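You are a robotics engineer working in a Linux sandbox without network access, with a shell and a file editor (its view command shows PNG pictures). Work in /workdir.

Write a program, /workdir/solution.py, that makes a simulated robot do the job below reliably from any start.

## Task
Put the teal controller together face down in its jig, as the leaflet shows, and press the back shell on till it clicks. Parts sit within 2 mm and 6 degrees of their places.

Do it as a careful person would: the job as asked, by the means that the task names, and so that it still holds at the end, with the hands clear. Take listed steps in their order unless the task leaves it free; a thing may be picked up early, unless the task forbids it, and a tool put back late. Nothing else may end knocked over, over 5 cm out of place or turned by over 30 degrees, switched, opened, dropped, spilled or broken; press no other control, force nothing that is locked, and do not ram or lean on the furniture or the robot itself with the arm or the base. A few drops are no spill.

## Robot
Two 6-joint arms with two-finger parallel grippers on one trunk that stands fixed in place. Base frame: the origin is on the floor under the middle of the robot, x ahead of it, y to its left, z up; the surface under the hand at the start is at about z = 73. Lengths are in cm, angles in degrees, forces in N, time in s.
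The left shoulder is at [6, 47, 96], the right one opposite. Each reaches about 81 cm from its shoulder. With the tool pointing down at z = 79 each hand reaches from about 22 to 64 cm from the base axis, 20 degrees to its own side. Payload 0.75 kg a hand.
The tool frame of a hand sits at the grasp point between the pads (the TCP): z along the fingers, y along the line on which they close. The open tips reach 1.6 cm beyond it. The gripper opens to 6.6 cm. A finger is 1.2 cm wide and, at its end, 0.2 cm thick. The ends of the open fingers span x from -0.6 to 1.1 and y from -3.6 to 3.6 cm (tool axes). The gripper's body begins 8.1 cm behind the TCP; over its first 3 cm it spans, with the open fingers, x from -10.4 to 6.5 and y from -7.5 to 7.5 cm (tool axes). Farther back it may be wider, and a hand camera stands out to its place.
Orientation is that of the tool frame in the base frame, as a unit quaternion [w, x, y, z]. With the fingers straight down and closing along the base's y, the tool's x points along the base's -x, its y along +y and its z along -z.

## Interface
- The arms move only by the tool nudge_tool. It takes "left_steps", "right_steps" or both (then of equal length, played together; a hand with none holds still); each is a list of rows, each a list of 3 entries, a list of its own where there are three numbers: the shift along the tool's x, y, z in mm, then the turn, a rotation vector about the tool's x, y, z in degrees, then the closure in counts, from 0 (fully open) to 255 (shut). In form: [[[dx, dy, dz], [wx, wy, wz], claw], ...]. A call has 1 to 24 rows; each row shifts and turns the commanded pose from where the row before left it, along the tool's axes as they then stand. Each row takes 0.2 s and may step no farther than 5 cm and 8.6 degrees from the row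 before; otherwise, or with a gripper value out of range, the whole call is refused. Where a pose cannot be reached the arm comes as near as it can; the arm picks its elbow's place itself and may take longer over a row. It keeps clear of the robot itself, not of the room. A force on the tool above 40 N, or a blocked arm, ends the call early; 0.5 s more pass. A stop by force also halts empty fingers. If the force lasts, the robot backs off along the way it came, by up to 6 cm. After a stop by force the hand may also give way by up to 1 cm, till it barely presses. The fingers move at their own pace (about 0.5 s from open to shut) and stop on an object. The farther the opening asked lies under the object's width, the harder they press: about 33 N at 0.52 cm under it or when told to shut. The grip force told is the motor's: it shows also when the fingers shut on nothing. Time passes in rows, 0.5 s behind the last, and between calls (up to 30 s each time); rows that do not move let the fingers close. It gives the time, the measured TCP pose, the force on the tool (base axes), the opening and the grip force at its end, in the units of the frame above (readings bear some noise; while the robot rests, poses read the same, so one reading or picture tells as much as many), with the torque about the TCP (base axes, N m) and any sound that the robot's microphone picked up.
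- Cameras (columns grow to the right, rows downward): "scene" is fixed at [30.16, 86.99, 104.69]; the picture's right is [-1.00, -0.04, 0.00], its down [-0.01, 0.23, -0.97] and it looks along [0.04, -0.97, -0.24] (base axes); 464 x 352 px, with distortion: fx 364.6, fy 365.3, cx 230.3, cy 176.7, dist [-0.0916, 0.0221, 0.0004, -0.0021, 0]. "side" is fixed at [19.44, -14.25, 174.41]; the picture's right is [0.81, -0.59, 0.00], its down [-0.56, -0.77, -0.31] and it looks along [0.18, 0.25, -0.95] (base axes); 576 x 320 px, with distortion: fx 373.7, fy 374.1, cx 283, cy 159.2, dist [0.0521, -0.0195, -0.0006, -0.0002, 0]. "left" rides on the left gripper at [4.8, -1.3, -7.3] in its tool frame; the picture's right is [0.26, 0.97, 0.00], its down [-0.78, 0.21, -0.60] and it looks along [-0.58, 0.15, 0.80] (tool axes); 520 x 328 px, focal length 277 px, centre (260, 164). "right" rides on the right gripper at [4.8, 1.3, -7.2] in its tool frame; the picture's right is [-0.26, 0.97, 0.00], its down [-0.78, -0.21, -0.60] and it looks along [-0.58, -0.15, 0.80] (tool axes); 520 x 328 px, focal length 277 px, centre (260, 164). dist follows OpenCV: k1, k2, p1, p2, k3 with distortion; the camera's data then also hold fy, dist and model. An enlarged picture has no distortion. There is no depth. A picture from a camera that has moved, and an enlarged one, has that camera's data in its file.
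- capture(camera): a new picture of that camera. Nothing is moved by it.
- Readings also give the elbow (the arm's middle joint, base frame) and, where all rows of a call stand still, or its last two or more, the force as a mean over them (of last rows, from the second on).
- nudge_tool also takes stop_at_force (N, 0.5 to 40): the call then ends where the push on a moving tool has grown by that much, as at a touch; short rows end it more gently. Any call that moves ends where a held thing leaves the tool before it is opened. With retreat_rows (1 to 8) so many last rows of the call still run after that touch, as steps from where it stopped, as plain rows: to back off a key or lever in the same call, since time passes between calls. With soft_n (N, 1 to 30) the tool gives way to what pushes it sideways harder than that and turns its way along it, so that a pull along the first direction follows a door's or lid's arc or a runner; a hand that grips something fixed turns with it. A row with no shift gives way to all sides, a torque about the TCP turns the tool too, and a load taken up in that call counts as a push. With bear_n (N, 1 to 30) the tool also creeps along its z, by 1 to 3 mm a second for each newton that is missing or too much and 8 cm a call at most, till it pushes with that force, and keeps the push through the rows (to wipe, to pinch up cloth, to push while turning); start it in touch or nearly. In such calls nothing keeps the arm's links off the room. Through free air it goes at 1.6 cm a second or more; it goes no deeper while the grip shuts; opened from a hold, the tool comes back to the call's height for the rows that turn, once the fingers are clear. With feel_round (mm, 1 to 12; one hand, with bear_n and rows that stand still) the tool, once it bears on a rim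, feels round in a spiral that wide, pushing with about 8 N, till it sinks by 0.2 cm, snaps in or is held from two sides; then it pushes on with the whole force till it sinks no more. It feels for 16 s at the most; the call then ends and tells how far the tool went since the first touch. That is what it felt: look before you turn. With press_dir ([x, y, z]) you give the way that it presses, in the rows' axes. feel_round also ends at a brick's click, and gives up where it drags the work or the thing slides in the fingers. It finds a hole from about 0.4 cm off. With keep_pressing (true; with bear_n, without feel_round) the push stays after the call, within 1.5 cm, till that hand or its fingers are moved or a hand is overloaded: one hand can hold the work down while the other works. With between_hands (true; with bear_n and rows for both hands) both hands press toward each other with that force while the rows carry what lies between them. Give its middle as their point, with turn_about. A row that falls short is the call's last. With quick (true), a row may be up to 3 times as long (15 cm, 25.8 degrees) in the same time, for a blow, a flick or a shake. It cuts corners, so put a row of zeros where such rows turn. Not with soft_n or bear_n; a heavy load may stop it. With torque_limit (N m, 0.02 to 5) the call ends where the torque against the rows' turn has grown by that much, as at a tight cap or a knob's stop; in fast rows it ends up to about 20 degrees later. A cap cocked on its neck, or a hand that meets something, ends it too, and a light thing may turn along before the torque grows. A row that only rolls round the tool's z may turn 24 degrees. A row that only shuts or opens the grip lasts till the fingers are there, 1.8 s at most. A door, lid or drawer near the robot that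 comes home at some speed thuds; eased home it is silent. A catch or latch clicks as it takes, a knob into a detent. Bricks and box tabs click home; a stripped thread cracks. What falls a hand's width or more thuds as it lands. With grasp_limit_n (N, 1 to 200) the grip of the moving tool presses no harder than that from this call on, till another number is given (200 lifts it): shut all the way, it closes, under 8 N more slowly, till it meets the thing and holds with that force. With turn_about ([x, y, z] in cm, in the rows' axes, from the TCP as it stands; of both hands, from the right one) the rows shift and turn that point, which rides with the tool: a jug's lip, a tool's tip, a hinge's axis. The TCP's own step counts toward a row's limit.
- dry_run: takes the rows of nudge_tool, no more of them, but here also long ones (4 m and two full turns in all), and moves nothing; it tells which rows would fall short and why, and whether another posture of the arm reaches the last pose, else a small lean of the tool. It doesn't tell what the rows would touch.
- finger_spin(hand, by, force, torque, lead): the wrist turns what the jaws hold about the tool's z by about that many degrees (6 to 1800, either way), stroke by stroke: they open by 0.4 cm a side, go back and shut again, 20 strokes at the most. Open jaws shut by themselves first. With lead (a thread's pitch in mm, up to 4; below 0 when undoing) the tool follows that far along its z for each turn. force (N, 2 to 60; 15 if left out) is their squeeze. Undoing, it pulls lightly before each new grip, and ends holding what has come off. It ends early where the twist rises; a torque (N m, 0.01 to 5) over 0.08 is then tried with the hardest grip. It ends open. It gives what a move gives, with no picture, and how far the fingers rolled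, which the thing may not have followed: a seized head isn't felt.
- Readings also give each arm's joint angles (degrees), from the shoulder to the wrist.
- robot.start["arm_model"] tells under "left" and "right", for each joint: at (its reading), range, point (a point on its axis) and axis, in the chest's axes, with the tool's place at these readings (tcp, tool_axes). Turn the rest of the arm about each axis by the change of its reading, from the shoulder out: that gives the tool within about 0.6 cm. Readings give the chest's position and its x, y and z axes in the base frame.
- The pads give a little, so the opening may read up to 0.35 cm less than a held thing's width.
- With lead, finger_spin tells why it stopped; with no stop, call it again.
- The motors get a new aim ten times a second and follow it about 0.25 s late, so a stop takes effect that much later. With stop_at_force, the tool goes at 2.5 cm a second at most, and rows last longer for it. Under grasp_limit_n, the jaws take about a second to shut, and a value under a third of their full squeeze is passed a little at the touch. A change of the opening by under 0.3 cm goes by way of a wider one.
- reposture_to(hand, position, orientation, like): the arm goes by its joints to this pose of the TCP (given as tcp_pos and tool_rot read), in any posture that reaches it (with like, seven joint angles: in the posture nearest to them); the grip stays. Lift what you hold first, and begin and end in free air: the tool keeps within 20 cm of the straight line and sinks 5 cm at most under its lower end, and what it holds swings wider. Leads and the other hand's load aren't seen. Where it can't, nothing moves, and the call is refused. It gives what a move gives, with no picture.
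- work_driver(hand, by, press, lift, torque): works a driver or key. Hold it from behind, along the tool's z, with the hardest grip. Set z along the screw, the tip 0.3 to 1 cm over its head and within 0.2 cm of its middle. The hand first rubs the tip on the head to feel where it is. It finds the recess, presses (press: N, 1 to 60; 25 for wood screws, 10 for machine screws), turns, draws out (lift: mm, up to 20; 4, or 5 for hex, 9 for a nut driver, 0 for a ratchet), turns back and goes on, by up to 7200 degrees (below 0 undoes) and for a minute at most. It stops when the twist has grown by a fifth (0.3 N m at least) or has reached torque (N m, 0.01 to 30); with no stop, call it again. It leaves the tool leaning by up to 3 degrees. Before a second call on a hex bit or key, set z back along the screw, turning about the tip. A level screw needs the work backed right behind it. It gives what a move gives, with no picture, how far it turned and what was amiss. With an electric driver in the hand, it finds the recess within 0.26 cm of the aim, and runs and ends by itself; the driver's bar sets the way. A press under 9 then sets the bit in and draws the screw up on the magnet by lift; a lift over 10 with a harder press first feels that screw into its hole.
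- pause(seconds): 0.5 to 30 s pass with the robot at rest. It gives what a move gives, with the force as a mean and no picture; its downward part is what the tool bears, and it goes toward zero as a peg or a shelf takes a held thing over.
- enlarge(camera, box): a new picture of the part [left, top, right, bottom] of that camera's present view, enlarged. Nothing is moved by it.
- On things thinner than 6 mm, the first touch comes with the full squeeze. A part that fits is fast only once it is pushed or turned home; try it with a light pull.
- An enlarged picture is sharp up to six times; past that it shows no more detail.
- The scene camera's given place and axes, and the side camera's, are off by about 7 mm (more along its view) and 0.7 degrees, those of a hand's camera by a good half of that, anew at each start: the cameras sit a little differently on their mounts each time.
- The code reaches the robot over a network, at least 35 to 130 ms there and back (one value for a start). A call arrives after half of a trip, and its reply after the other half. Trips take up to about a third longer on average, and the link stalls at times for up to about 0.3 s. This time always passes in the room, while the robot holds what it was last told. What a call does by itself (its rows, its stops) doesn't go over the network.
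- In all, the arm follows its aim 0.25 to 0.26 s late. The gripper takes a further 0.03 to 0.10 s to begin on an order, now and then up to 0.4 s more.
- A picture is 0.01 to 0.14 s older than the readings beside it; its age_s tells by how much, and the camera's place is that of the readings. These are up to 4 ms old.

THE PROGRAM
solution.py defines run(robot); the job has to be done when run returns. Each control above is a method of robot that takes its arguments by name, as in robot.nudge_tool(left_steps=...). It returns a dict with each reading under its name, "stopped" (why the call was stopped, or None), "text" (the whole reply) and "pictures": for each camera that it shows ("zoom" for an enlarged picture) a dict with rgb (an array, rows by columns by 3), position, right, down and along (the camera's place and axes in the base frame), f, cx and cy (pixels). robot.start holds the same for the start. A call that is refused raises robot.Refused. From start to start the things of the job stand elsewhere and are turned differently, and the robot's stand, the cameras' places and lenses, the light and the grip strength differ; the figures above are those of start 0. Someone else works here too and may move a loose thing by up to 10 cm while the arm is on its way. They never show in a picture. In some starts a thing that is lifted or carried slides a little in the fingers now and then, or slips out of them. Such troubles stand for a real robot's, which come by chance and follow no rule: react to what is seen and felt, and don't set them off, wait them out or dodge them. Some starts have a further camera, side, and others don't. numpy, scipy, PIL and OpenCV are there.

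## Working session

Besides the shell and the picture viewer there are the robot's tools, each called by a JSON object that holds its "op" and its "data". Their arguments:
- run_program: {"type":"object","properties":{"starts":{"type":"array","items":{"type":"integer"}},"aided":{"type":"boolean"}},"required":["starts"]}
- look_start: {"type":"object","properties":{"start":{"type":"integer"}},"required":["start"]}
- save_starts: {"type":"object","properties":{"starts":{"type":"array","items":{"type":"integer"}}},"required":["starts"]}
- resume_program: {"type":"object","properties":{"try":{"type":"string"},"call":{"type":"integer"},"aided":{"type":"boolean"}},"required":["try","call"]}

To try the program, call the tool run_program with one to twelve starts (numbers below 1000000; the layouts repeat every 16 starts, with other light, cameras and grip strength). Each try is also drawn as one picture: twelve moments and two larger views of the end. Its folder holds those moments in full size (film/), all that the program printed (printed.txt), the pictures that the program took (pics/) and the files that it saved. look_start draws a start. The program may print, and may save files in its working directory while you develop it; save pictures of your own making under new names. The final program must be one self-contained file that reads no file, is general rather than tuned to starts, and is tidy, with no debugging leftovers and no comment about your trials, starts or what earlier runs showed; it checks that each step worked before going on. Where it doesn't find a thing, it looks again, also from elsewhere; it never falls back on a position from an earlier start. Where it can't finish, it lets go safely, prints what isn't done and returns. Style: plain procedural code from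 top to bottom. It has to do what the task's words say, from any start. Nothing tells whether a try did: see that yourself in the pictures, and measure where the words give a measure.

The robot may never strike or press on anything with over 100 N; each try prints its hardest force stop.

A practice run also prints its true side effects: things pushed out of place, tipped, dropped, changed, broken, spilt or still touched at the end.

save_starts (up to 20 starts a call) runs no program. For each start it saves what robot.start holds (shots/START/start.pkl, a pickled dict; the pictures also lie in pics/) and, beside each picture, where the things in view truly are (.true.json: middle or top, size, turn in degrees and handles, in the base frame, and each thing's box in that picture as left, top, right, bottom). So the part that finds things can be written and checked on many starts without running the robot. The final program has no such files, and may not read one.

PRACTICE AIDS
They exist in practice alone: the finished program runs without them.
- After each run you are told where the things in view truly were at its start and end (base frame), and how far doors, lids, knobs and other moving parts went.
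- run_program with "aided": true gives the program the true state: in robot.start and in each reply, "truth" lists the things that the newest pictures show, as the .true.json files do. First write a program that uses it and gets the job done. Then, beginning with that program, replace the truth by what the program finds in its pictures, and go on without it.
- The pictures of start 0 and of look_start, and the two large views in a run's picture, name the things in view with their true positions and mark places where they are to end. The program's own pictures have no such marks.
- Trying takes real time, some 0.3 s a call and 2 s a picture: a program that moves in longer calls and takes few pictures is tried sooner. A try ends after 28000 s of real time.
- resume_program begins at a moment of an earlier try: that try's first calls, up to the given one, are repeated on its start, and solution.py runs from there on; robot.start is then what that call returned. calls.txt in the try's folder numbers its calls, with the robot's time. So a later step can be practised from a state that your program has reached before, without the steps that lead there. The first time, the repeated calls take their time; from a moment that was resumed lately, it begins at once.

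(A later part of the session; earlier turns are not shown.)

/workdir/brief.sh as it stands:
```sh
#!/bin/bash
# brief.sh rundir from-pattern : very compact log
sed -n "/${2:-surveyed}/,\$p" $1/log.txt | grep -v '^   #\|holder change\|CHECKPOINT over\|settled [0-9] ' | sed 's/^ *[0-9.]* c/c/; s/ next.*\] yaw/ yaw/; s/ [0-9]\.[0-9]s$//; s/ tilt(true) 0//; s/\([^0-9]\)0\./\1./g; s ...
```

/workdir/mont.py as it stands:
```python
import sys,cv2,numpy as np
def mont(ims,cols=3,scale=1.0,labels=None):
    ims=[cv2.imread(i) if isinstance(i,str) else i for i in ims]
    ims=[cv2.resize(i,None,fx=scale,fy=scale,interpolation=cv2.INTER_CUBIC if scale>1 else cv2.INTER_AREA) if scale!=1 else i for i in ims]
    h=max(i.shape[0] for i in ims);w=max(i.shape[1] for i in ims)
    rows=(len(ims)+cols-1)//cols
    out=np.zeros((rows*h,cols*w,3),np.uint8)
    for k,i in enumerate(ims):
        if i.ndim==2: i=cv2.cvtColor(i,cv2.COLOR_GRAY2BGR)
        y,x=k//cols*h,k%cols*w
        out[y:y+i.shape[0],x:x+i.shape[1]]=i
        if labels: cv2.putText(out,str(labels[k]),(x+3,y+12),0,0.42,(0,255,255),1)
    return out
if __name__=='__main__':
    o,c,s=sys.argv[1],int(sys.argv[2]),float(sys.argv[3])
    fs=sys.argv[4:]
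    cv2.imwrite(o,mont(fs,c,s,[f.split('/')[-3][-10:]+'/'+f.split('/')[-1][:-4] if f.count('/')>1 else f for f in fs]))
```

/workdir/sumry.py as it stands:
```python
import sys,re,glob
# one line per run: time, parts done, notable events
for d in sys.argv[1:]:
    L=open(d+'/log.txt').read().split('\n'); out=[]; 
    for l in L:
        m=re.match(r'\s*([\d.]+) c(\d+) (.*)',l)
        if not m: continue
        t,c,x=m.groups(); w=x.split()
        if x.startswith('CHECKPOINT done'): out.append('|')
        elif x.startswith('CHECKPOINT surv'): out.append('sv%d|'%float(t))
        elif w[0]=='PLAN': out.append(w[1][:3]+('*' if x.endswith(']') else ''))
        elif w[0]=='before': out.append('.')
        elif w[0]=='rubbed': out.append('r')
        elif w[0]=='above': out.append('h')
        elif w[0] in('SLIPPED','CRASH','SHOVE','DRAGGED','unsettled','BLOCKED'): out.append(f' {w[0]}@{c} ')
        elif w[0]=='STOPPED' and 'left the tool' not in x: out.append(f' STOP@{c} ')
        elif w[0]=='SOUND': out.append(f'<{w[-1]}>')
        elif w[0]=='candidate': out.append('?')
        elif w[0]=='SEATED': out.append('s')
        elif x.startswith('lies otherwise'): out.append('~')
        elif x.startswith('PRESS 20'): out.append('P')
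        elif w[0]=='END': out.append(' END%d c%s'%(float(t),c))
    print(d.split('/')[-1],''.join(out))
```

{"op": "run_program", "data": {"starts": [81,82,83,86,88,90,91,92,93,94,95,99], "aided": true}}

```text
start 81: the program ran to its end; ended at 702 s after 458 calls; force stops 0; side effects: none; picture: runs/045_start81/film.png
truly, at the start (base frame, cm): controller jig middle [57.6, 23.3, 74.5], turned -83.0 degrees; front shell middle [58.8, 44.4, 74.5], turned -95.0 degrees; orange pad button middle [33.7, 29.0, 74.2], turned -47.0 degrees; white pad button middle [32.9, 16.0, 74.2], turned -56.0 degrees; purple pad button middle [48.2, 34.0, 74.2], turned 85.0 degrees; yellow pad button middle [44.1, 34.2, 74.2], turned -111.0 degrees; direction key middle [46.6, 21.6, 74.2], turned 85.0 degrees; rubber key sheet middle [40.5, 21.0, 74.7], turned -94.0 degrees; main board middle [57.5, -0.5, 74.8], turned -97.0 degrees; pouch battery middle [50.0, -13.4, 74.0], turned 87.0 degrees; vibration motor middle [42.7, 9.7, 74.1], turned -14.0 degrees; back shell middle [40.9, -5.8, 74.5], turned 120.0 degrees; project mat middle [48.0, 19.0, 73.7], turned -90.0 degrees; controller leaflet middle [77.4, 27.2, 86.3], turned -93.0 degrees
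truly, at the end (base frame, cm): controller jig middle [57.3, 23.4, 74.5], turned -83.0 degrees; front shell middle [57.3, 23.4, 75.6], turned -83.0 degrees; direction key middle [57.8, 19.4, 74.9], turned 97.0 degrees; rubber key sheet middle [57.3, 23.5, 75.8], turned -83.0 degrees; main board middle [57.3, 23.5, 76.3], turned -83.0 degrees; pouch battery middle [56.9, 27.4, 76.6], turned -83.0 degrees; vibration motor middle [57.9, 19.3, 76.7], turned -83.0 degrees; back shell middle [57.3, 23.4, 76.7], turned 98.0 degrees; project mat middle [48.0, 19.0, 73.7], turned -90.0 degrees
The controller is put together and its back shell has clicked home.

start 82: the program ran to its end; ended at 1162 s after 766 calls; force stops 0; side effects: none; picture: runs/045_start82/film.png
truly, at the start (base frame, cm): controller jig middle [56.7, -6.2, 74.5], turned 107.0 degrees; front shell middle [56.6, 15.8, 74.5], turned -176.0 degrees; orange pad button middle [45.8, 22.4, 74.2], turned 78.0 degrees; white pad button middle [51.3, 7.6, 74.2], turned 149.0 degrees; purple pad button middle [44.5, 2.7, 74.2], turned -37.0 degrees; yellow pad button middle [30.1, 9.7, 73.6], turned 91.0 degrees; direction key middle [44.8, 14.2, 74.2], turned 93.0 degrees; rubber key sheet middle [40.5, -9.0, 74.7], turned -94.0 degrees; main board middle [57.5, -30.5, 74.8], turned -97.0 degrees; pouch battery middle [50.2, -20.8, 74.0], turned 85.0 degrees; vibration motor middle [53.0, -44.1, 74.1], turned -168.0 degrees; back shell middle [35.6, -27.7, 74.5], turned 95.0 degrees; project mat middle [48.0, -11.0, 73.7], turned -90.0 degrees
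truly, at the end (base frame, cm): controller jig middle [52.2, -8.8, 74.5], turned 92.0 degrees; front shell middle [52.1, -8.9, 75.6], turned -88.0 degrees; orange pad button middle [52.0, -3.6, 74.9], turned 174.0 degrees; white pad button middle [53.3, -4.9, 74.9], turned 126.0 degrees; purple pad button middle [52.1, -6.2, 74.9], turned -79.0 degrees; yellow pad button middle [50.8, -4.9, 74.9], turned -71.0 degrees; direction key middle [52.3, -12.8, 74.9], turned 92.0 degrees; rubber key sheet middle [52.1, -8.9, 75.8], turned -89.0 degrees; main board middle [52.2, -8.8, 76.3], turned -89.0 degrees; pouch battery middle [52.1, -4.8, 76.6], turned -89.0 degrees; vibration motor middle [52.2, -13.0, 76.7], turned -89.0 degrees; back shell middle [52.1, -8.9, 76.7], turned -89.0 degrees; project mat middle [48.0, -11.0, 73.7], turned -90.0 degrees
The controller is put together and its back shell has clicked home.

start 83: the program ran to its end; ended at 990 s after 655 calls; force stops 0; side effects: none; picture: runs/045_start83/film.png
truly, at the start (base frame, cm): controller jig middle [52.0, -6.0, 74.5], turned -90.0 degrees; front shell middle [57.5, 13.0, 74.5], turned -84.0 degrees; orange pad button middle [35.8, 22.0, 74.2], turned 168.0 degrees; white pad button middle [50.4, 19.7, 74.2], turned -149.0 degrees; purple pad button middle [38.1, 28.6, 74.2], turned 75.0 degrees; yellow pad button middle [36.3, 6.2, 74.2], turned 23.0 degrees; direction key middle [31.6, -8.5, 74.1], turned -84.0 degrees; rubber key sheet middle [40.5, -4.0, 74.7], turned -94.0 degrees; main board middle [57.5, -25.5, 74.8], turned -97.0 degrees; pouch battery middle [60.1, -6.5, 74.0], turned -31.0 degrees; vibration motor middle [36.3, -14.4, 74.1], turned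 -36.0 degrees; back shell middle [49.6, -32.1, 74.5], turned -91.0 degrees; project mat middle [48.0, -6.0, 73.7], turned -90.0 degrees
truly, at the end (base frame, cm): controller jig middle [51.8, -6.2, 74.5], turned -90.0 degrees; front shell middle [51.7, -6.2, 75.6], turned -90.0 degrees; orange pad button middle [51.8, -1.0, 74.9], turned 10.0 degrees; white pad button middle [53.0, -2.2, 74.9], turned -45.0 degrees; purple pad button middle [51.8, -3.4, 74.9], turned -41.0 degrees; direction key middle [51.7, -10.2, 74.9], turned -180.0 degrees; rubber key sheet middle [51.8, -6.3, 75.8], turned -90.0 degrees; main board middle [51.7, -6.3, 76.3], turned -90.0 degrees; pouch battery middle [51.7, -2.3, 76.6], turned -90.0 degrees; vibration motor middle [51.7, -10.5, 76.7], turned -90.0 degrees; back shell middle [51.7, -6.2, 76.7], turned -90.0 degrees
The controller is put together and its back shell has clicked home.

start 86: the program ran to its end; ended at 996 s after 631 calls; force stops 0; side effects: none; picture: runs/045_start86/film.png
truly, at the start (base frame, cm): controller jig middle [53.0, 7.0, 74.5], turned 91.0 degrees; front shell middle [35.6, 31.0, 74.5], turned -125.0 degrees; orange pad button middle [51.8, 24.9, 74.2], turned -70.0 degrees; white pad button middle [54.5, 29.4, 74.2], turned 55.0 degrees; purple pad button middle [33.8, -1.6, 74.2], turned 34.0 degrees; yellow pad button middle [60.3, -2.4, 74.2], turned 91.0 degrees; direction key middle [47.7, 27.4, 74.2], turned 3.0 degrees; rubber key sheet middle [40.5, 1.0, 74.7], turned -94.0 degrees; main board middle [57.5, -20.5, 74.8], turned -97.0 degrees; pouch battery middle [33.9, -16.7, 74.0], turned 161.0 degrees; vibration motor middle [44.8, -10.4, 74.1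], turned 73.0 degrees; back shell middle [36.0, -27.6, 74.5], turned 63.0 degrees; project mat middle [48.0, -1.0, 73.7], turned -90.0 degrees
truly, at the end (base frame, cm): controller jig middle [52.7, 7.2, 74.5], turned 90.0 degrees; front shell middle [52.6, 7.3, 75.6], turned -90.0 degrees; orange pad button middle [52.6, 12.5, 74.9], turned 148.0 degrees; direction key middle [52.7, 3.2, 74.9], turned -89.0 degrees; rubber key sheet middle [52.7, 7.2, 75.8], turned -90.0 degrees; main board middle [52.6, 7.3, 76.3], turned -90.0 degrees; pouch battery middle [52.6, 11.3, 76.6], turned -90.0 degrees; vibration motor middle [52.6, 3.1, 76.7], turned -90.0 degrees; back shell middle [52.6, 7.3, 76.7], turned -90.0 degrees
The controller is put together and its back shell has clicked home.

start 88: the program ran to its end; ended at 1030 s after 683 calls; force stops 0; side effects: none; picture: runs/045_start88/film.png
truly, at the start (base frame, cm): controller jig middle [54.2, -7.6, 74.5], turned 94.0 degrees; front shell middle [51.4, 22.8, 74.5], turned 41.0 degrees; orange pad button middle [46.1, -3.9, 74.2], turned -81.0 degrees; white pad button middle [34.5, 13.7, 74.2], turned 157.0 degrees; purple pad button middle [36.2, -19.7, 74.2], turned -44.0 degrees; yellow pad button middle [61.5, -4.5, 74.2], turned 95.0 degrees; direction key middle [55.4, 9.9, 74.2], turned 92.0 degrees; rubber key sheet middle [40.5, -4.0, 74.7], turned -94.0 degrees; main board middle [57.5, -25.5, 74.8], turned -97.0 degrees; pouch battery middle [50.2, 8.9, 74.0], turned 163.0 degrees; vibration motor middle [36.7, -14.8, 74.1], turned -57.0 degrees; back shell middle [37.2, -31.3, 74.5], turned -142.0 degrees; project mat middle [48.0, -6.0, 73.7], turned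 -90.0 degrees
truly, at the end (base frame, cm): controller jig middle [54.0, -7.8, 74.5], turned 94.0 degrees; front shell middle [54.0, -7.8, 75.6], turned -86.0 degrees; white pad button middle [54.9, -3.7, 74.9], turned 109.0 degrees; yellow pad button middle [52.4, -3.9, 74.9], turned 56.0 degrees; direction key middle [54.2, -11.8, 74.9], turned 4.0 degrees; rubber key sheet middle [53.9, -7.8, 75.8], turned -85.0 degrees; main board middle [54.0, -7.9, 76.3], turned -85.0 degrees; pouch battery middle [53.6, -3.9, 76.6], turned -85.0 degrees; vibration motor middle [54.4, -12.1, 76.7], turned -85.0 degrees; back shell middle [54.0, -7.8, 76.7], turned 94.0 degrees
The controller is put together and its back shell has clicked home.

start 90: the program ran to its end; ended at 557 s after 301 calls; force stops 0; side effects: none; picture: runs/045_start90/film.png
truly, at the start (base frame, cm): controller jig middle [54.8, -7.6, 74.5], turned -80.0 degrees; front shell middle [58.7, 10.7, 74.5], turned -102.0 degrees; orange pad button middle [45.8, -23.0, 74.2], turned 25.0 degrees; white pad button middle [32.3, -0.4, 74.2], turned -69.0 degrees; purple pad button middle [36.1, 19.2, 74.2], turned 28.0 degrees; yellow pad button middle [30.1, -4.1, 73.6], turned -104.0 degrees; direction key middle [46.1, 18.3, 74.2], turned -17.0 degrees; rubber key sheet middle [40.5, -4.0, 74.7], turned -94.0 degrees; main board middle [57.5, -25.5, 74.8], turned -97.0 degrees; pouch battery middle [36.1, 5.7, 74.0], turned 148.0 degrees; vibration motor middle [50.1, -36.9, 74.1], turned -61.0 degrees; back shell middle [39.7, -34.6, 74.5], turned 88.0 degrees; project mat middle [48.0, -6.0, 73.7], turned -90.0 degrees; controller leaflet middle [77.6, -8.2, 86.3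], turned -94.0 degrees
truly, at the end (base frame, cm): controller jig middle [55.3, -3.5, 74.5], turned -90.0 degrees; front shell middle [48.2, -6.0, 75.5], turned -105.0 degrees; orange pad button middle [45.8, -23.0, 74.2], turned 25.0 degrees; white pad button middle [32.3, -0.4, 74.2], turned -69.0 degrees; purple pad button middle [36.1, 19.2, 74.2], turned 28.0 degrees; yellow pad button middle [30.1, -4.1, 73.6], turned -104.0 degrees; direction key middle [46.1, 18.3, 74.2], turned -17.0 degrees; rubber key sheet middle [40.5, -4.0, 74.7], turned -94.0 degrees; main board middle [57.5, -25.5, 74.8], turned -97.0 degrees; pouch battery middle [36.1, 5.7, 74.0], turned 148.0 degrees; vibration motor middle [50.1, -36.9, 74.1], turned -61.0 degrees; back shell middle [39.7, -34.6, 74.5], turned 88.0 degrees
Not done: the back shell hasn't clicked home. Parts that aren't in: front, key, purple, orange, white, yellow, sheet, board, battery, motor, back

start 91: the program ran to its end; ended at 1067 s after 676 calls; force stops 0; side effects: none; picture: runs/045_start91/film.png
truly, at the start (base frame, cm): controller jig middle [57.0, -6.0, 74.5], turned -90.0 degrees; front shell middle [54.9, 23.4, 74.5], turned 102.0 degrees; orange pad button middle [39.4, 20.6, 74.2], turned -97.0 degrees; white pad button middle [44.3, 24.3, 74.2], turned 74.0 degrees; purple pad button middle [40.7, -6.8, 74.2], turned 171.0 degrees; yellow pad button middle [66.9, -12.8, 74.2], turned 106.0 degrees; direction key middle [45.6, 5.5, 74.2], turned 6.0 degrees; rubber key sheet middle [45.5, -4.0, 74.7], turned -94.0 degrees; main board middle [62.5, -25.5, 74.8], turned -97.0 degrees; pouch battery middle [38.5, -16.8, 74.0], turned -49.0 degrees; vibration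 motor middle [44.7, -35.4, 74.1], turned 46.0 degrees; back shell middle [44.9, -28.5, 74.5], turned -177.0 degrees; project mat middle [53.0, -6.0, 73.7], turned -90.0 degrees
truly, at the end (base frame, cm): controller jig middle [54.0, -7.7, 74.5], turned -95.0 degrees; front shell middle [54.0, -7.7, 75.6], turned -95.0 degrees; orange pad button middle [54.5, -2.5, 74.9], turned 81.0 degrees; yellow pad button middle [53.1, -3.6, 74.9], turned 74.0 degrees; direction key middle [53.7, -11.8, 74.9], turned -5.0 degrees; rubber key sheet middle [54.1, -7.7, 75.8], turned -94.0 degrees; main board middle [54.1, -7.7, 76.3], turned -95.0 degrees; pouch battery middle [54.4, -3.7, 76.6], turned -95.0 degrees; vibration motor middle [53.7, -11.9, 76.7], turned -95.0 degrees; back shell middle [54.0, -7.7, 76.7], turned 85.0 degrees
The controller is put together and its back shell has clicked home.

start 92: the program ran to its end; ended at 792 s after 539 calls; force stops 0; side effects: none; picture: runs/045_start92/film.png
truly, at the start (base frame, cm): controller jig middle [46.3, 4.2, 74.5], turned -102.0 degrees; front shell middle [44.8, 25.2, 74.5], turned 101.0 degrees; orange pad button middle [27.8, -11.8, 74.2], turned -142.0 degrees; white pad button middle [37.2, 13.3, 74.2], turned -153.0 degrees; purple pad button middle [52.2, 17.9, 74.2], turned 13.0 degrees; yellow pad button middle [30.2, 17.2, 74.2], turned -177.0 degrees; direction key middle [55.8, 0.2, 74.2], turned -23.0 degrees; rubber key sheet middle [35.5, -4.0, 74.7], turned -94.0 degrees; main board middle [52.5, -25.5, 74.8], turned -97.0 degrees; pouch battery middle [51.3, -35.5, 74.0], turned -118.0 degrees; vibration motor middle [35.2, -15.3, 74.1], turned -108.0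 degrees; back shell middle [33.7, -30.0, 74.5], turned -162.0 degrees; project mat middle [43.0, -6.0, 73.7], turned -90.0 degrees
truly, at the end (base frame, cm): controller jig middle [45.9, 4.5, 74.5], turned -102.0 degrees; front shell middle [45.9, 4.5, 75.6], turned -102.0 degrees; orange pad button middle [47.1, 9.7, 74.9], turned -158.0 degrees; white pad button middle [48.0, 8.2, 74.9], turned 105.0 degrees; purple pad button middle [46.5, 7.2, 74.9], turned 31.0 degrees; yellow pad button middle [45.6, 8.7, 74.9], turned 87.0 degrees; direction key middle [45.0, 0.6, 74.9], turned -102.0 degrees; rubber key sheet middle [45.9, 4.5, 75.8], turned -102.0 degrees; main board middle [45.9, 4.5, 76.3], turned -101.0 degrees; vibration motor middle [45.0, 0.3, 76.7], turned -101.0 degrees; back shell middle [45.9, 4.5, 76.7], turned 78.0 degrees
The controller is put together and its back shell has clicked home.

start 93: the program ran to its end; ended at 1081 s after 712 calls; force stops 0; side effects: none; picture: runs/045_start93/film.png
truly, at the start (base frame, cm): controller jig middle [52.0, -11.0, 74.5], turned -90.0 degrees; front shell middle [57.5, 8.0, 74.5], turned -84.0 degrees; orange pad button middle [42.0, 12.3, 74.2], turned 21.0 degrees; white pad button middle [32.3, 17.8, 74.2], turned -54.0 degrees; purple pad button middle [32.4, 12.9, 74.2], turned 43.0 degrees; yellow pad button middle [44.3, 17.9, 74.2], turned -122.0 degrees; direction key middle [31.5, 3.4, 74.0], turned -101.0 degrees; rubber key sheet middle [40.5, -9.0, 74.7], turned -94.0 degrees; main board middle [57.5, -30.5, 74.8], turned -97.0 degrees; pouch battery middle [52.5, -40.6, 74.0], turned 158.0 degrees; vibration motor middle [44.7, -42.3, 74.1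], turned 116.0 degrees; back shell middle [34.8, -33.6, 74.5], turned 87.0 degrees; project mat middle [48.0, -11.0, 73.7], turned -90.0 degrees
truly, at the end (base frame, cm): controller jig middle [51.5, -11.4, 74.5], turned -89.0 degrees; front shell middle [51.5, -11.4, 75.6], turned -89.0 degrees; orange pad button middle [51.4, -6.1, 74.9], turned 57.0 degrees; white pad button middle [52.7, -7.4, 74.9], turned -12.0 degrees; purple pad button middle [51.5, -8.6, 74.9], turned -61.0 degrees; yellow pad button middle [50.2, -7.4, 74.9], turned -56.0 degrees; direction key middle [51.5, -15.4, 74.9], turned -89.0 degrees; rubber key sheet middle [51.4, -11.3, 75.8], turned -89.0 degrees; main board middle [51.4, -11.3, 76.3], turned -89.0 degrees; pouch battery middle [51.3, -7.4, 76.6], turned -89.0 degrees; vibration motor middle [51.5, -15.5, 76.7], turned -89.0 degrees; back shell middle [51.5, -11.4, 76.7], turned -89.0 degrees; project mat middle [48.0, -11.0, 73.7], turned -90.0 degrees
The controller is put together and its back shell has clicked home.

start 94: the program ran to its end; ended at 975 s after 669 calls; force stops 0; side effects: none; picture: runs/045_start94/film.png
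truly, at the start (base frame, cm): controller jig middle [52.0, -1.0, 74.5], turned -90.0 degrees; front shell middle [42.8, 31.0, 74.5], turned -172.0 degrees; orange pad button middle [60.0, 26.0, 74.2], turned 94.0 degrees; white pad button middle [32.7, -3.0, 74.2], turned 24.0 degrees; purple pad button middle [41.0, -8.4, 74.2], turned 117.0 degrees; yellow pad button middle [50.0, 21.0, 74.2], turned -77.0 degrees; direction key middle [32.9, 21.5, 74.2], turned -155.0 degrees; rubber key sheet middle [40.5, 1.0, 74.7], turned -94.0 degrees; main board middle [57.5, -20.5, 74.8], turned -97.0 degrees; pouch battery middle [46.5, -17.0, 74.0], turned 20.0 degrees; vibration motor middle [64.4, -25.1, 74.0], turned -38.0 degrees; back shell middle [54.4, -33.3, 74.5], turned 163.0 degrees; project mat middle [48.0, -1.0, 73.7], turned -90.0 degrees
truly, at the end (base frame, cm): controller jig middle [52.1, -0.6, 74.5], turned -89.0 degrees; front shell middle [52.1, -0.6, 75.6], turned -90.0 degrees; orange pad button middle [52.1, 4.6, 74.9], turned 80.0 degrees; white pad button middle [53.4, 3.3, 74.9], turned 120.0 degrees; purple pad button middle [52.2, 2.1, 74.9], turned 119.0 degrees; yellow pad button middle [50.8, 3.3, 74.9], turned 46.0 degrees; direction key middle [52.2, -4.6, 74.9], turned -180.0 degrees; rubber key sheet middle [52.2, -0.7, 75.8], turned -89.0 degrees; main board middle [52.2, -0.7, 76.3], turned -90.0 degrees; pouch battery middle [52.2, 3.3, 76.6], turned -90.0 degrees; vibration motor middle [52.2, -4.9, 76.7], turned -89.0 degrees; back shell middle [52.1, -0.6, 76.7], turned -90.0 degrees
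The controller is put together and its back shell has clicked home.

start 95: the program ran to its end; ended at 937 s after 642 calls; force stops 0; side effects: none; picture: runs/045_start95/film.png
truly, at the start (base frame, cm): controller jig middle [52.0, -1.0, 74.5], turned -90.0 degrees; front shell middle [57.5, 18.0, 74.5], turned -84.0 degrees; orange pad button middle [38.1, 24.9, 74.2], turned 166.0 degrees; white pad button middle [45.6, 27.1, 74.2], turned 87.0 degrees; purple pad button middle [42.8, 10.1, 74.2], turned 100.0 degrees; yellow pad button middle [51.9, 28.1, 74.2], turned -19.0 degrees; direction key middle [31.3, -1.6, 74.0], turned -29.0 degrees; rubber key sheet middle [40.5, 1.0, 74.7], turned -94.0 degrees; main board middle [57.5, -20.5, 74.8], turned -97.0 degrees; pouch battery middle [40.3, -28.4, 74.0], turned 107.0 degrees; vibration motor middle [38.1, -8.4, 74.1], turned -19.0 degrees; back shell middle [38.5, -17.2, 74.5], turned -161.0 degrees; project mat middle [48.0, -1.0, 73.7], turned -90.0 degrees
truly, at the end (base frame, cm): controller jig middle [51.9, -0.3, 74.5], turned -91.0 degrees; front shell middle [51.9, -0.2, 75.6], turned -91.0 degrees; direction key middle [51.8, -4.2, 74.9], turned 179.0 degrees; rubber key sheet middle [51.8, -0.2, 75.8], turned -91.0 degrees; main board middle [51.8, -0.3, 76.3], turned -90.0 degrees; pouch battery middle [51.8, 3.7, 76.6], turned -90.0 degrees; vibration motor middle [51.8, -4.4, 76.7], turned -90.0 degrees; back shell middle [51.9, -0.2, 76.7], turned -91.0 degrees
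The controller is put together and its back shell has clicked home.

start 99: the program ran to its end; ended at 896 s after 605 calls; force stops 0; side effects: none; picture: runs/045_start99/film.png
truly, at the start (base frame, cm): controller jig middle [52.0, -6.0, 74.5], turned -90.0 degrees; front shell middle [57.5, 13.0, 74.5], turned -84.0 degrees; orange pad button middle [35.8, 22.0, 74.2], turned 168.0 degrees; white pad button middle [50.4, 19.7, 74.2], turned -149.0 degrees; purple pad button middle [38.1, 28.6, 74.2], turned 75.0 degrees; yellow pad button middle [36.3, 6.2, 74.2], turned 23.0 degrees; direction key middle [31.6, -8.5, 74.1], turned -84.0 degrees; rubber key sheet middle [40.5, -4.0, 74.7], turned -94.0 degrees; main board middle [57.5, -25.5, 74.8], turned -97.0 degrees; pouch battery middle [60.1, -6.5, 74.0], turned -31.0 degrees; vibration motor middle [36.3, -14.4, 74.1], turned -36.0 degrees; back shell middle [49.6, -32.1, 74.5], turned -91.0 degrees; project mat middle [48.0, -6.0, 73.7], turned -90.0 degrees
truly, at the end (base frame, cm): controller jig middle [51.8, -6.2, 74.5], turned -90.0 degrees; front shell middle [51.7, -6.2, 75.6], turned -90.0 degrees; white pad button middle [53.0, -2.2, 74.9], turned -128.0 degrees; purple pad button middle [51.8, -3.5, 74.9], turned -116.0 degrees; direction key middle [51.7, -10.3, 74.9], turned -180.0 degrees; rubber key sheet middle [51.7, -6.3, 75.8], turned -90.0 degrees; main board middle [51.7, -6.3, 76.3], turned -90.0 degrees; pouch battery middle [51.7, -2.3, 76.6], turned -91.0 degrees; vibration motor middle [51.7, -10.5, 76.7], turned -90.0 degrees; back shell middle [51.7, -6.2, 76.7], turned -90.0 degrees
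The controller is put together and its back shell has clicked home.
```

```bash
cd /workdir && python3 sumry.py runs/045_* | cut -c1-260 | head -80
```

```text
045_start81 sv155|fro.s|key.s|pur.s|ora.s|whi.s|yel.s|she.s|boa.s|bat*bat.s|mot.s|bach<snap>s|P END701 c458
045_start82 sv158| DRAGGED@88 fro*fro.s|key*key.s|pur.rs|ora*ora.s|whi*whi BLOCKED@343 .s|yel~yel*~yel*yel.s|she.s|boa.s|bat..r..r.r.s|mot.s|bachssbachssbachssbach<snap>s|P END1162 c766
045_start83 sv177|batfro*fro?fro*fro.s|key~key~key~key~key~key*key.s|pur.sspur.s|ora.s|whi.s|yel.rs|she.r.r.r.rs|boa.r.rs|bat.s|mot.rs|bach<snap>s|P END989 c655
045_start86 sv167|fro.s|key.s|pur.rs|ora.rs|whi.s|yel*yel.rs|she.rs|boa*boa.s|bat*bat.s|mot*mot*mot.rs|bac*bach<snap>s|P END995 c631
045_start88 sv178|yelfro*fro.s|key*key.s|pur.s|ora.s|whi.s|yel....s|she.s|boa.s|bat*bat.s|mot.rs|bachssbachssbach<snap>s|P END1030 c683
045_start90 sv175| DRAGGED@86 fro SHOVE@86 ?fro*fro?????????????? END557 c301
045_start91 sv172| DRAGGED@86 fro*fro.s|key....s|pur.s|ora*ora.s|whi*whi.s|yel..r.r.r.r.ryel.r.s|she..rs|boa.s|bat.s|mot.rs|bach<snap>s|P END1066 c676
045_start92 sv162|fro.s|key*key.s|pur.s|ora.r..r.s|whi.s|yel.s|she.s|boa.s|bat.s|mot..r.r.rs|bachssbach<snap>s|P END791 c539
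045_start93 sv158|fro*fro.s|key~key......key.s|pur.s|ora.s|whi*whi.r.r.r..r.rwhi.rs|yel*yel.s|she.s|boa.s|bat.s|mot.s|bachssbach<snap>s|P END1081 c712
045_start94 sv162|fro.s|key*key.s|pur...s|ora.s|whi.rs|yel.rs|she.rs|boa.rs|bat*bat.ssbat.r....s|mot*mot.rs|bachssbach<snap><pop>s|<snap>P END974 c669
045_start95 sv159|fro.s|key~key.s|pur.rs|ora.rs|whi.s|yel.r.s|she.s|boa..s|bat*bat.s|mot...r.s|bac?bachssbachssbach<snap>s|P END937 c642
045_start99 sv162|batfro*fro.s|key~key~key......key.s|pur.rs|ora.r.rs|whi*whi.s|yel.s|she.s|boa.s|bat.s|mot.rs|bach<snap>s|P END896 c605
```

```bash
cd /workdir && ./brief.sh runs/045_start90 surveyed 160 | grep -v DEVIATE | head -150
```

```text
c69 CHECKPOINT surveyed
c69 JIG GAIN 20.701324986539067 [1.44 -3.3 . . . -12.] 3.6750627950389156
c74 #13 jig r r1.5 q .90 s .84 p .86 sh .42 yaw -.0 z .06
c77 #14 jig r r.6 q .82 s .83 p 1.00 sh .35 yaw -.0 z .07
c86 #15 jig r r3.0 q .93 s .84 p .89 sh .88 yaw .2 z .01
c86 DRAGGED [-.37 .18 .01 .21 .14 2.12]
c86 JIG GAIN .2329640419420953 [.36 -.19 . . . -2.12] 1.8073840579440474
c86 PLAN front inf left lean -20 5.8
c86 SHOVE front 10.112771852998488 left inf
c91 #16 front l r1.5 q .74 s .84 p .99 sh .26 yaw .0 z .09
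c92 #17 front l r1.5 q .54 s .49 p .54 sh .42 yaw 16.8 z .01
c100 candidate front [52.5 8.43 73.6]
c101 #18 front l r1.5 q .94 s .85 p 1.00 sh 1.00 yaw -.5 z -.02
c101 JIG GAIN .2329640419420953 [.36 -.19 . . . -2.12] 1.8073840579440474
c101 PLAN front 6.9 left lean 20 5.8 [46.88 7.59]
c103 #19 front l r1.5 q .95 s .86 p .60 sh .70 yaw -.5 z -.03
c106 #20 front l r.6 q .92 s .85 p .51 sh .62 yaw -.5 z -.02
c111 shut 5.75 20.3 grip error [-.01 . -.19 .18 -.05 .43]
c113 #21 front l r.3 q .93 s .84 p .68 sh .56 yaw -101.0 tilt .4 
c113 held change [.03 . .24 -.06 .09 -.2] o 5.75
c114 STOP [46.88 7.59 73.6]
c116 #22 front l r.3 q .93 s .84 p .68 sh .56 yaw -103.9 tilt .2 
c116 held change [-. . -.01 -.04 -.02 .03] o 5.75
c120 put down at [46.55 7.71 73.63]
c122 JIG GAIN .2329640419420953 [.36 -.19 . . . -2.12] 1.8073840579440474
c122 PLAN front 1.7 right lean 30 5.8
c126 #23 front r r1.5 q .93 s .84 p .62 sh .56 yaw -.2 z .03
c130 #24 front r r.6 q .93 s .84 p .62 sh .58 yaw -.2 z .04
c135 shut 5.75 18.9 grip error [-. . -.12 -.27 .05 .21]
c137 #25 front r r.3 q .93 s .84 p .66 sh .48 yaw -103.8 tilt .3 
c137 held change [-.04 -.03 .12 .07 .14 .26] o 5.75
c139 #26 front r r.3 q .94 s .85 p .83 sh .48 yaw -90.1 tilt .7 
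c139 held change [-. . . .15 .06 -.07] o 5.75
c140 #27 jig r r2.0 q .46 s .43 p .48 sh .41 yaw -96.8 tilt .1 
c142 #28 jig r r12.0 q .50 s .41 p .96 sh .49 yaw -118.3 tilt .1 
c144 #29 jig r r12.0 q .51 s .42 p .63 sh .49 yaw -53.7 tilt .1 
c146 #30 jig r r12.0 q .49 s .40 p .78 sh .45 yaw -110.3 tilt .0 
c147 RESYNC [. . -1.04 . .36 .]
c148 #31 jig r r12.0 q .54 s .47 p .50 sh .56 yaw -91.8 tilt .0 
c150 #32 jig r r12.0 q .52 s .47 p .33 sh .52 yaw -90.4 tilt .2 
c152 #33 jig r r12.0 q .39 s .48 p -.02 sh .36 yaw -87.0 tilt .1 
c153 STOP [48. -6.4 73.6]
c154 RESYNC [. . . -.44 . .52]
c155 #34 front r r.3 q .93 s .84 p .61 sh .48 yaw -104.8 tilt .5 
c155 held change [. -. -.01 -.3 .01 .03] o 5.75
c159 put down at [48.17 -6.41 74.22]
c163 candidate jig [55.3 -3.91 73.6]
c164 #35 jig r r1.5 q .89 s .81 p .52 sh .47 yaw -.2 z -.14
c164 JIG GAIN 26.034898469912385 [2.99 2.01 . . . -18.] 21.8805916874597
c166 #36 jig r r1.5 q .66 s .81 p -.10 sh .30 yaw -.1 z .03
c167 #37 jig r r1.5 q .52 s .57 p .55 sh .32 yaw 1.4 z -.04
c169 candidate jig [55.3 -3.89 73.6]
c170 #38 jig r r1.5 q .91 s .82 p .66 sh .79 yaw -.1 z -.08
c170 JIG GAIN 25.363989192445136 [3.01 2.07 . . . -18.13] 21.664729172269734
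c172 #39 jig r r1.5 q .71 s .82 p -.03 sh .34 yaw .3 z .10
c173 #40 jig r r1.5 q .71 s .83 p -.00 sh .33 yaw .3 z .14
c176 #41 jig r r.6 q .67 s .82 p -.10 sh .30 yaw .1 z .11
c177 #42 jig r r.6 q .67 s .81 p -.09 sh .30 yaw .0 z .06
c178 JIG GAIN 27.4523981363561 [3.01 2.06 . . . -18.45] 21.448696894200832
c180 #43 jig r r1.5 q .77 s .82 p .39 sh .34 yaw .2 z .08
c183 #44 jig r r.6 q .66 s .81 p -.10 sh .30 yaw -.2 z .03
c184 #45 jig r r.6 q .67 s .82 p -.03 sh .30 yaw -.3 z .00
c185 JIG GAIN 27.70948208465454 [3.04 2.04 . . . -18.44] 21.41297300324969
c187 #46 jig r r1.5 q .71 s .82 p -.06 sh .34 yaw .3 z .10
c188 #47 jig r r1.5 q .73 s .82 p .09 sh .34 yaw .2 z .08
c191 #48 jig r r.6 q .66 s .81 p -.09 sh .30 yaw .1 z .10
c192 #49 jig r r.6 q .67 s .81 p -.04 sh .31 yaw -.4 z .03
c193 JIG GAIN 26.924505704860817 [3.02 2.08 . . . -18.43] 21.423930547564186
c195 #50 jig r r1.5 q .76 s .81 p .41 sh .34 yaw .4 z .11
c200 #51 jig r r.6 q .66 s .81 p -.04 sh .30 yaw .1 z .06
c201 #52 jig r r.6 q .66 s .81 p -.06 sh .30 yaw -.1 z -.00
c202 JIG GAIN 27.67975863707116 [3.03 2.06 . . . -18.56] 21.500983859437923
c203 RESYNC [. . .92 . . .]
c204 #53 jig r r1.5 q .69 s .81 p -.07 sh .33 yaw .1 z .08
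c205 #54 jig r r1.5 q .53 s .53 p .63 sh .39 yaw 7.7 z -.38
c207 candidate jig [55.21 -3.87 73.6]
c208 #55 jig r r1.5 q .90 s .81 p .65 sh .83 yaw -.0 z -.05
c208 JIG GAIN 25.460385862632098 [3.01 2.08 . . . -18.18] 21.52404860178937
c210 #56 jig r r1.5 q .75 s .81 p .28 sh .35 yaw .1 z .12
c213 #57 jig r r.6 q .67 s .81 p -.10 sh .30 yaw -.1 z .08
c214 #58 jig r r.6 q .66 s .81 p -.10 sh .30 yaw -.3 z -.01
c215 JIG GAIN 26.261952019461646 [3. 2.08 . . . -18.26] 21.3343085625917
c217 #59 jig r r1.5 q .67 s .81 p -.18 sh .31 yaw .2 z .06
c218 #60 jig r r1.5 q .52 s .54 p .54 sh .35 yaw -23.6 z .23
c220 candidate jig [55.22 -3.89 73.6]
c221 #61 jig r r1.5 q .90 s .81 p .70 sh .80 yaw -.0 z -.08
c221 JIG GAIN 25.595918500234514 [3.01 2.07 . . . -18.19] 21.61248004608046
c223 #62 jig r r1.5 q .69 s .81 p -.08 sh .33 yaw .1 z .04
c224 #63 jig r r1.5 q .69 s .81 p -.06 sh .33 yaw .2 z .05
c226 candidate jig [55.22 -3.88 73.6]
c227 #64 jig r r1.5 q .91 s .82 p .73 sh .80 yaw -.1 z -.05
c227 JIG GAIN 25.393709510384262 [3. 2.07 . . . -18.11] 21.554832855701356
c229 #65 jig r r1.5 q .69 s .81 p -.08 sh .33 yaw .2 z .05
c230 #66 jig r r1.5 q .53 s .52 p .58 sh .40 yaw 10.6 z -.84
c232 candidate jig [55.23 -3.88 73.6]
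c233 #67 jig r r1.5 q .91 s .82 p .76 sh .79 yaw -.1 z -.06
c233 JIG GAIN 25.037781746665342 [3.01 2.09 . . . -18.14] 21.588481649006322
c235 #68 jig r r1.5 q .68 s .81 p -.08 sh .32 yaw .1 z .08
c236 #69 jig r r1.5 q .70 s .83 p -.05 sh .32 yaw .1 z .07
c237 RESYNC [. . .87 . -.12 .]
c238 candidate jig [55.21 -3.87 73.6]
c239 #70 jig r r1.5 q .90 s .81 p .76 sh .81 yaw -.1 z -.06
c239 JIG GAIN 25.05888905378685 [3.02 2.08 . . . -18.11] 21.598562640936407
c240 RESYNC [. . -.43 . . .]
c241 #71 jig r r1.5 q .75 s .81 p .34 sh .34 yaw .1 z .10
c247 #72 jig r r.6 q .66 s .81 p -.09 sh .30 yaw .1 z .11
c248 #73 jig r r.6 q .68 s .83 p -.08 sh .30 yaw -.0 z .03
c249 JIG GAIN 26.8960628209533 [3.01 2.06 . . . -18.32] 21.3590189784224
c251 #74 jig r r1.5 q .68 s .81 p -.11 sh .32 yaw .1 z .06
c252 #75 jig r r1.5 q .50 s .50 p .64 sh .39 yaw 15.3 z -.38
c254 candidate jig [55.23 -3.88 73.6]
c255 #76 jig r r1.5 q .91 s .82 p .72 sh .81 yaw -.0 z -.05
c255 JIG GAIN 25.574696393357765 [3.01 2.07 . . . -18.17] 21.53535325784917
c257 #77 jig r r1.5 q .69 s .81 p -.10 sh .33 yaw .0 z .06
c258 #78 jig r r1.5 q .55 s .51 p .57 sh .43 yaw 10.5 z -1.16
c260 candidate jig [55.23 -3.87 73.6]
c261 #79 jig r r1.5 q .90 s .81 p .73 sh .79 yaw -.1 z -.06
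c261 JIG GAIN 25.85994516783499 [3.01 2.06 . . . -18.13] 21.293189972576666
c263 #80 jig r r1.5 q .70 s .81 p -.06 sh .34 yaw .2 z .09
c264 #81 jig r r1.5 q .70 s .82 p -.08 sh .33 yaw .3 z .10
c267 #82 jig r r.6 q .67 s .82 p -.10 sh .30 yaw .1 z .09
c268 #83 jig r r.6 q .67 s .81 p -.10 sh .30 yaw -.3 z -.02
c269 JIG GAIN 27.178629748928625 [3. 2.07 . . . -18.46] 21.51633683223582
c271 #84 jig r r1.5 q .70 s .82 p -.02 sh .34 yaw .3 z .11
c272 #85 jig r r1.5 q .53 s .52 p .67 sh .37 yaw -25.0 z -.14
c274 candidate jig [55.21 -3.9 73.6]
c275 #86 jig r r1.5 q .91 s .82 p .67 sh .79 yaw -.0 z -.07
c275 JIG GAIN 25.725512480882465 [3.01 2.07 . . . -18.19] 21.58357719930722
c277 #87 jig r r1.5 q .71 s .82 p -.07 sh .34 yaw .2 z .07
c278 #88 jig r r1.5 q .52 s .51 p .63 sh .37 yaw -24.8 z -.29
c280 candidate jig [55.23 -3.88 73.6]
c281 #89 jig r r1.5 q .90 s .81 p .73 sh .78 yaw -.1 z -.07
c281 JIG GAIN 25.969781573189643 [2.99 2.07 . . . -18.13] 21.290038884396928
c283 #90 jig r r1.5 q .68 s .81 p -.09 sh .32 yaw -.1 z -.07
c284 #91 jig r r1.5 q .52 s .54 p .40 sh .41 yaw 4.4 z -1.40
c286 candidate jig [55.23 -3.9 73.6]
c287 #92 jig r r1.5 q .90 s .81 p .75 sh .80 yaw -.1 z -.05
c287 JIG GAIN 25.00834525489614 [3. 2.09 . . . -18.14] 21.539868821346555
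c289 #93 jig r r1.5 q .70 s .81 p -.07 sh .34 yaw .2 z .10
c290 #94 jig r r1.5 q .70 s .82 p -.06 sh .33 yaw .2 z .11
c292 candidate jig [55.37 -3.88 73.6]
c293 #95 jig r r1.5 q .91 s .82 p .74 sh .80 yaw -.0 z -.07
c293 JIG GAIN 26.04635850596409 [3. 2.07 . . . -18.18] 21.303098178713892
c295 #96 jig r r1.5 q .70 s .81 p -.02 sh .34 yaw .2 z .07
c296 #97 jig r r1.5 q .70 s .81 p -.07 sh .34 yaw .1 z .03
c298 candidate jig [55.23 -3.88 73.6]
c299 #98 jig r r1.5 q .90 s .81 p .73 sh .79 yaw -.1 z -.05
c301 RESYNC [. . . . -.44 .]
c301 END
```

```bash
cd /workdir && ls runs/045_start90/ runs/045_start90/o | head -30; python3 mont.py v/m.png 3 1.0 runs/045_start90/o/0{15,26,27,28,31,34,35,36,38}.jpg
```

```text
runs/045_start90/:
calls.txt
cp69.pkl
film
film.png
log.txt
o
pics
printed.txt
solution.py
survey.pkl

runs/045_start90/o:
001.jpg
001.pkl
002.jpg
002.pkl
003.jpg
003.pkl
004.jpg
004.pkl
005.jpg
005.pkl
006.jpg
006.pkl
007.jpg
007.pkl
008.jpg
008.pkl
009.jpg
```

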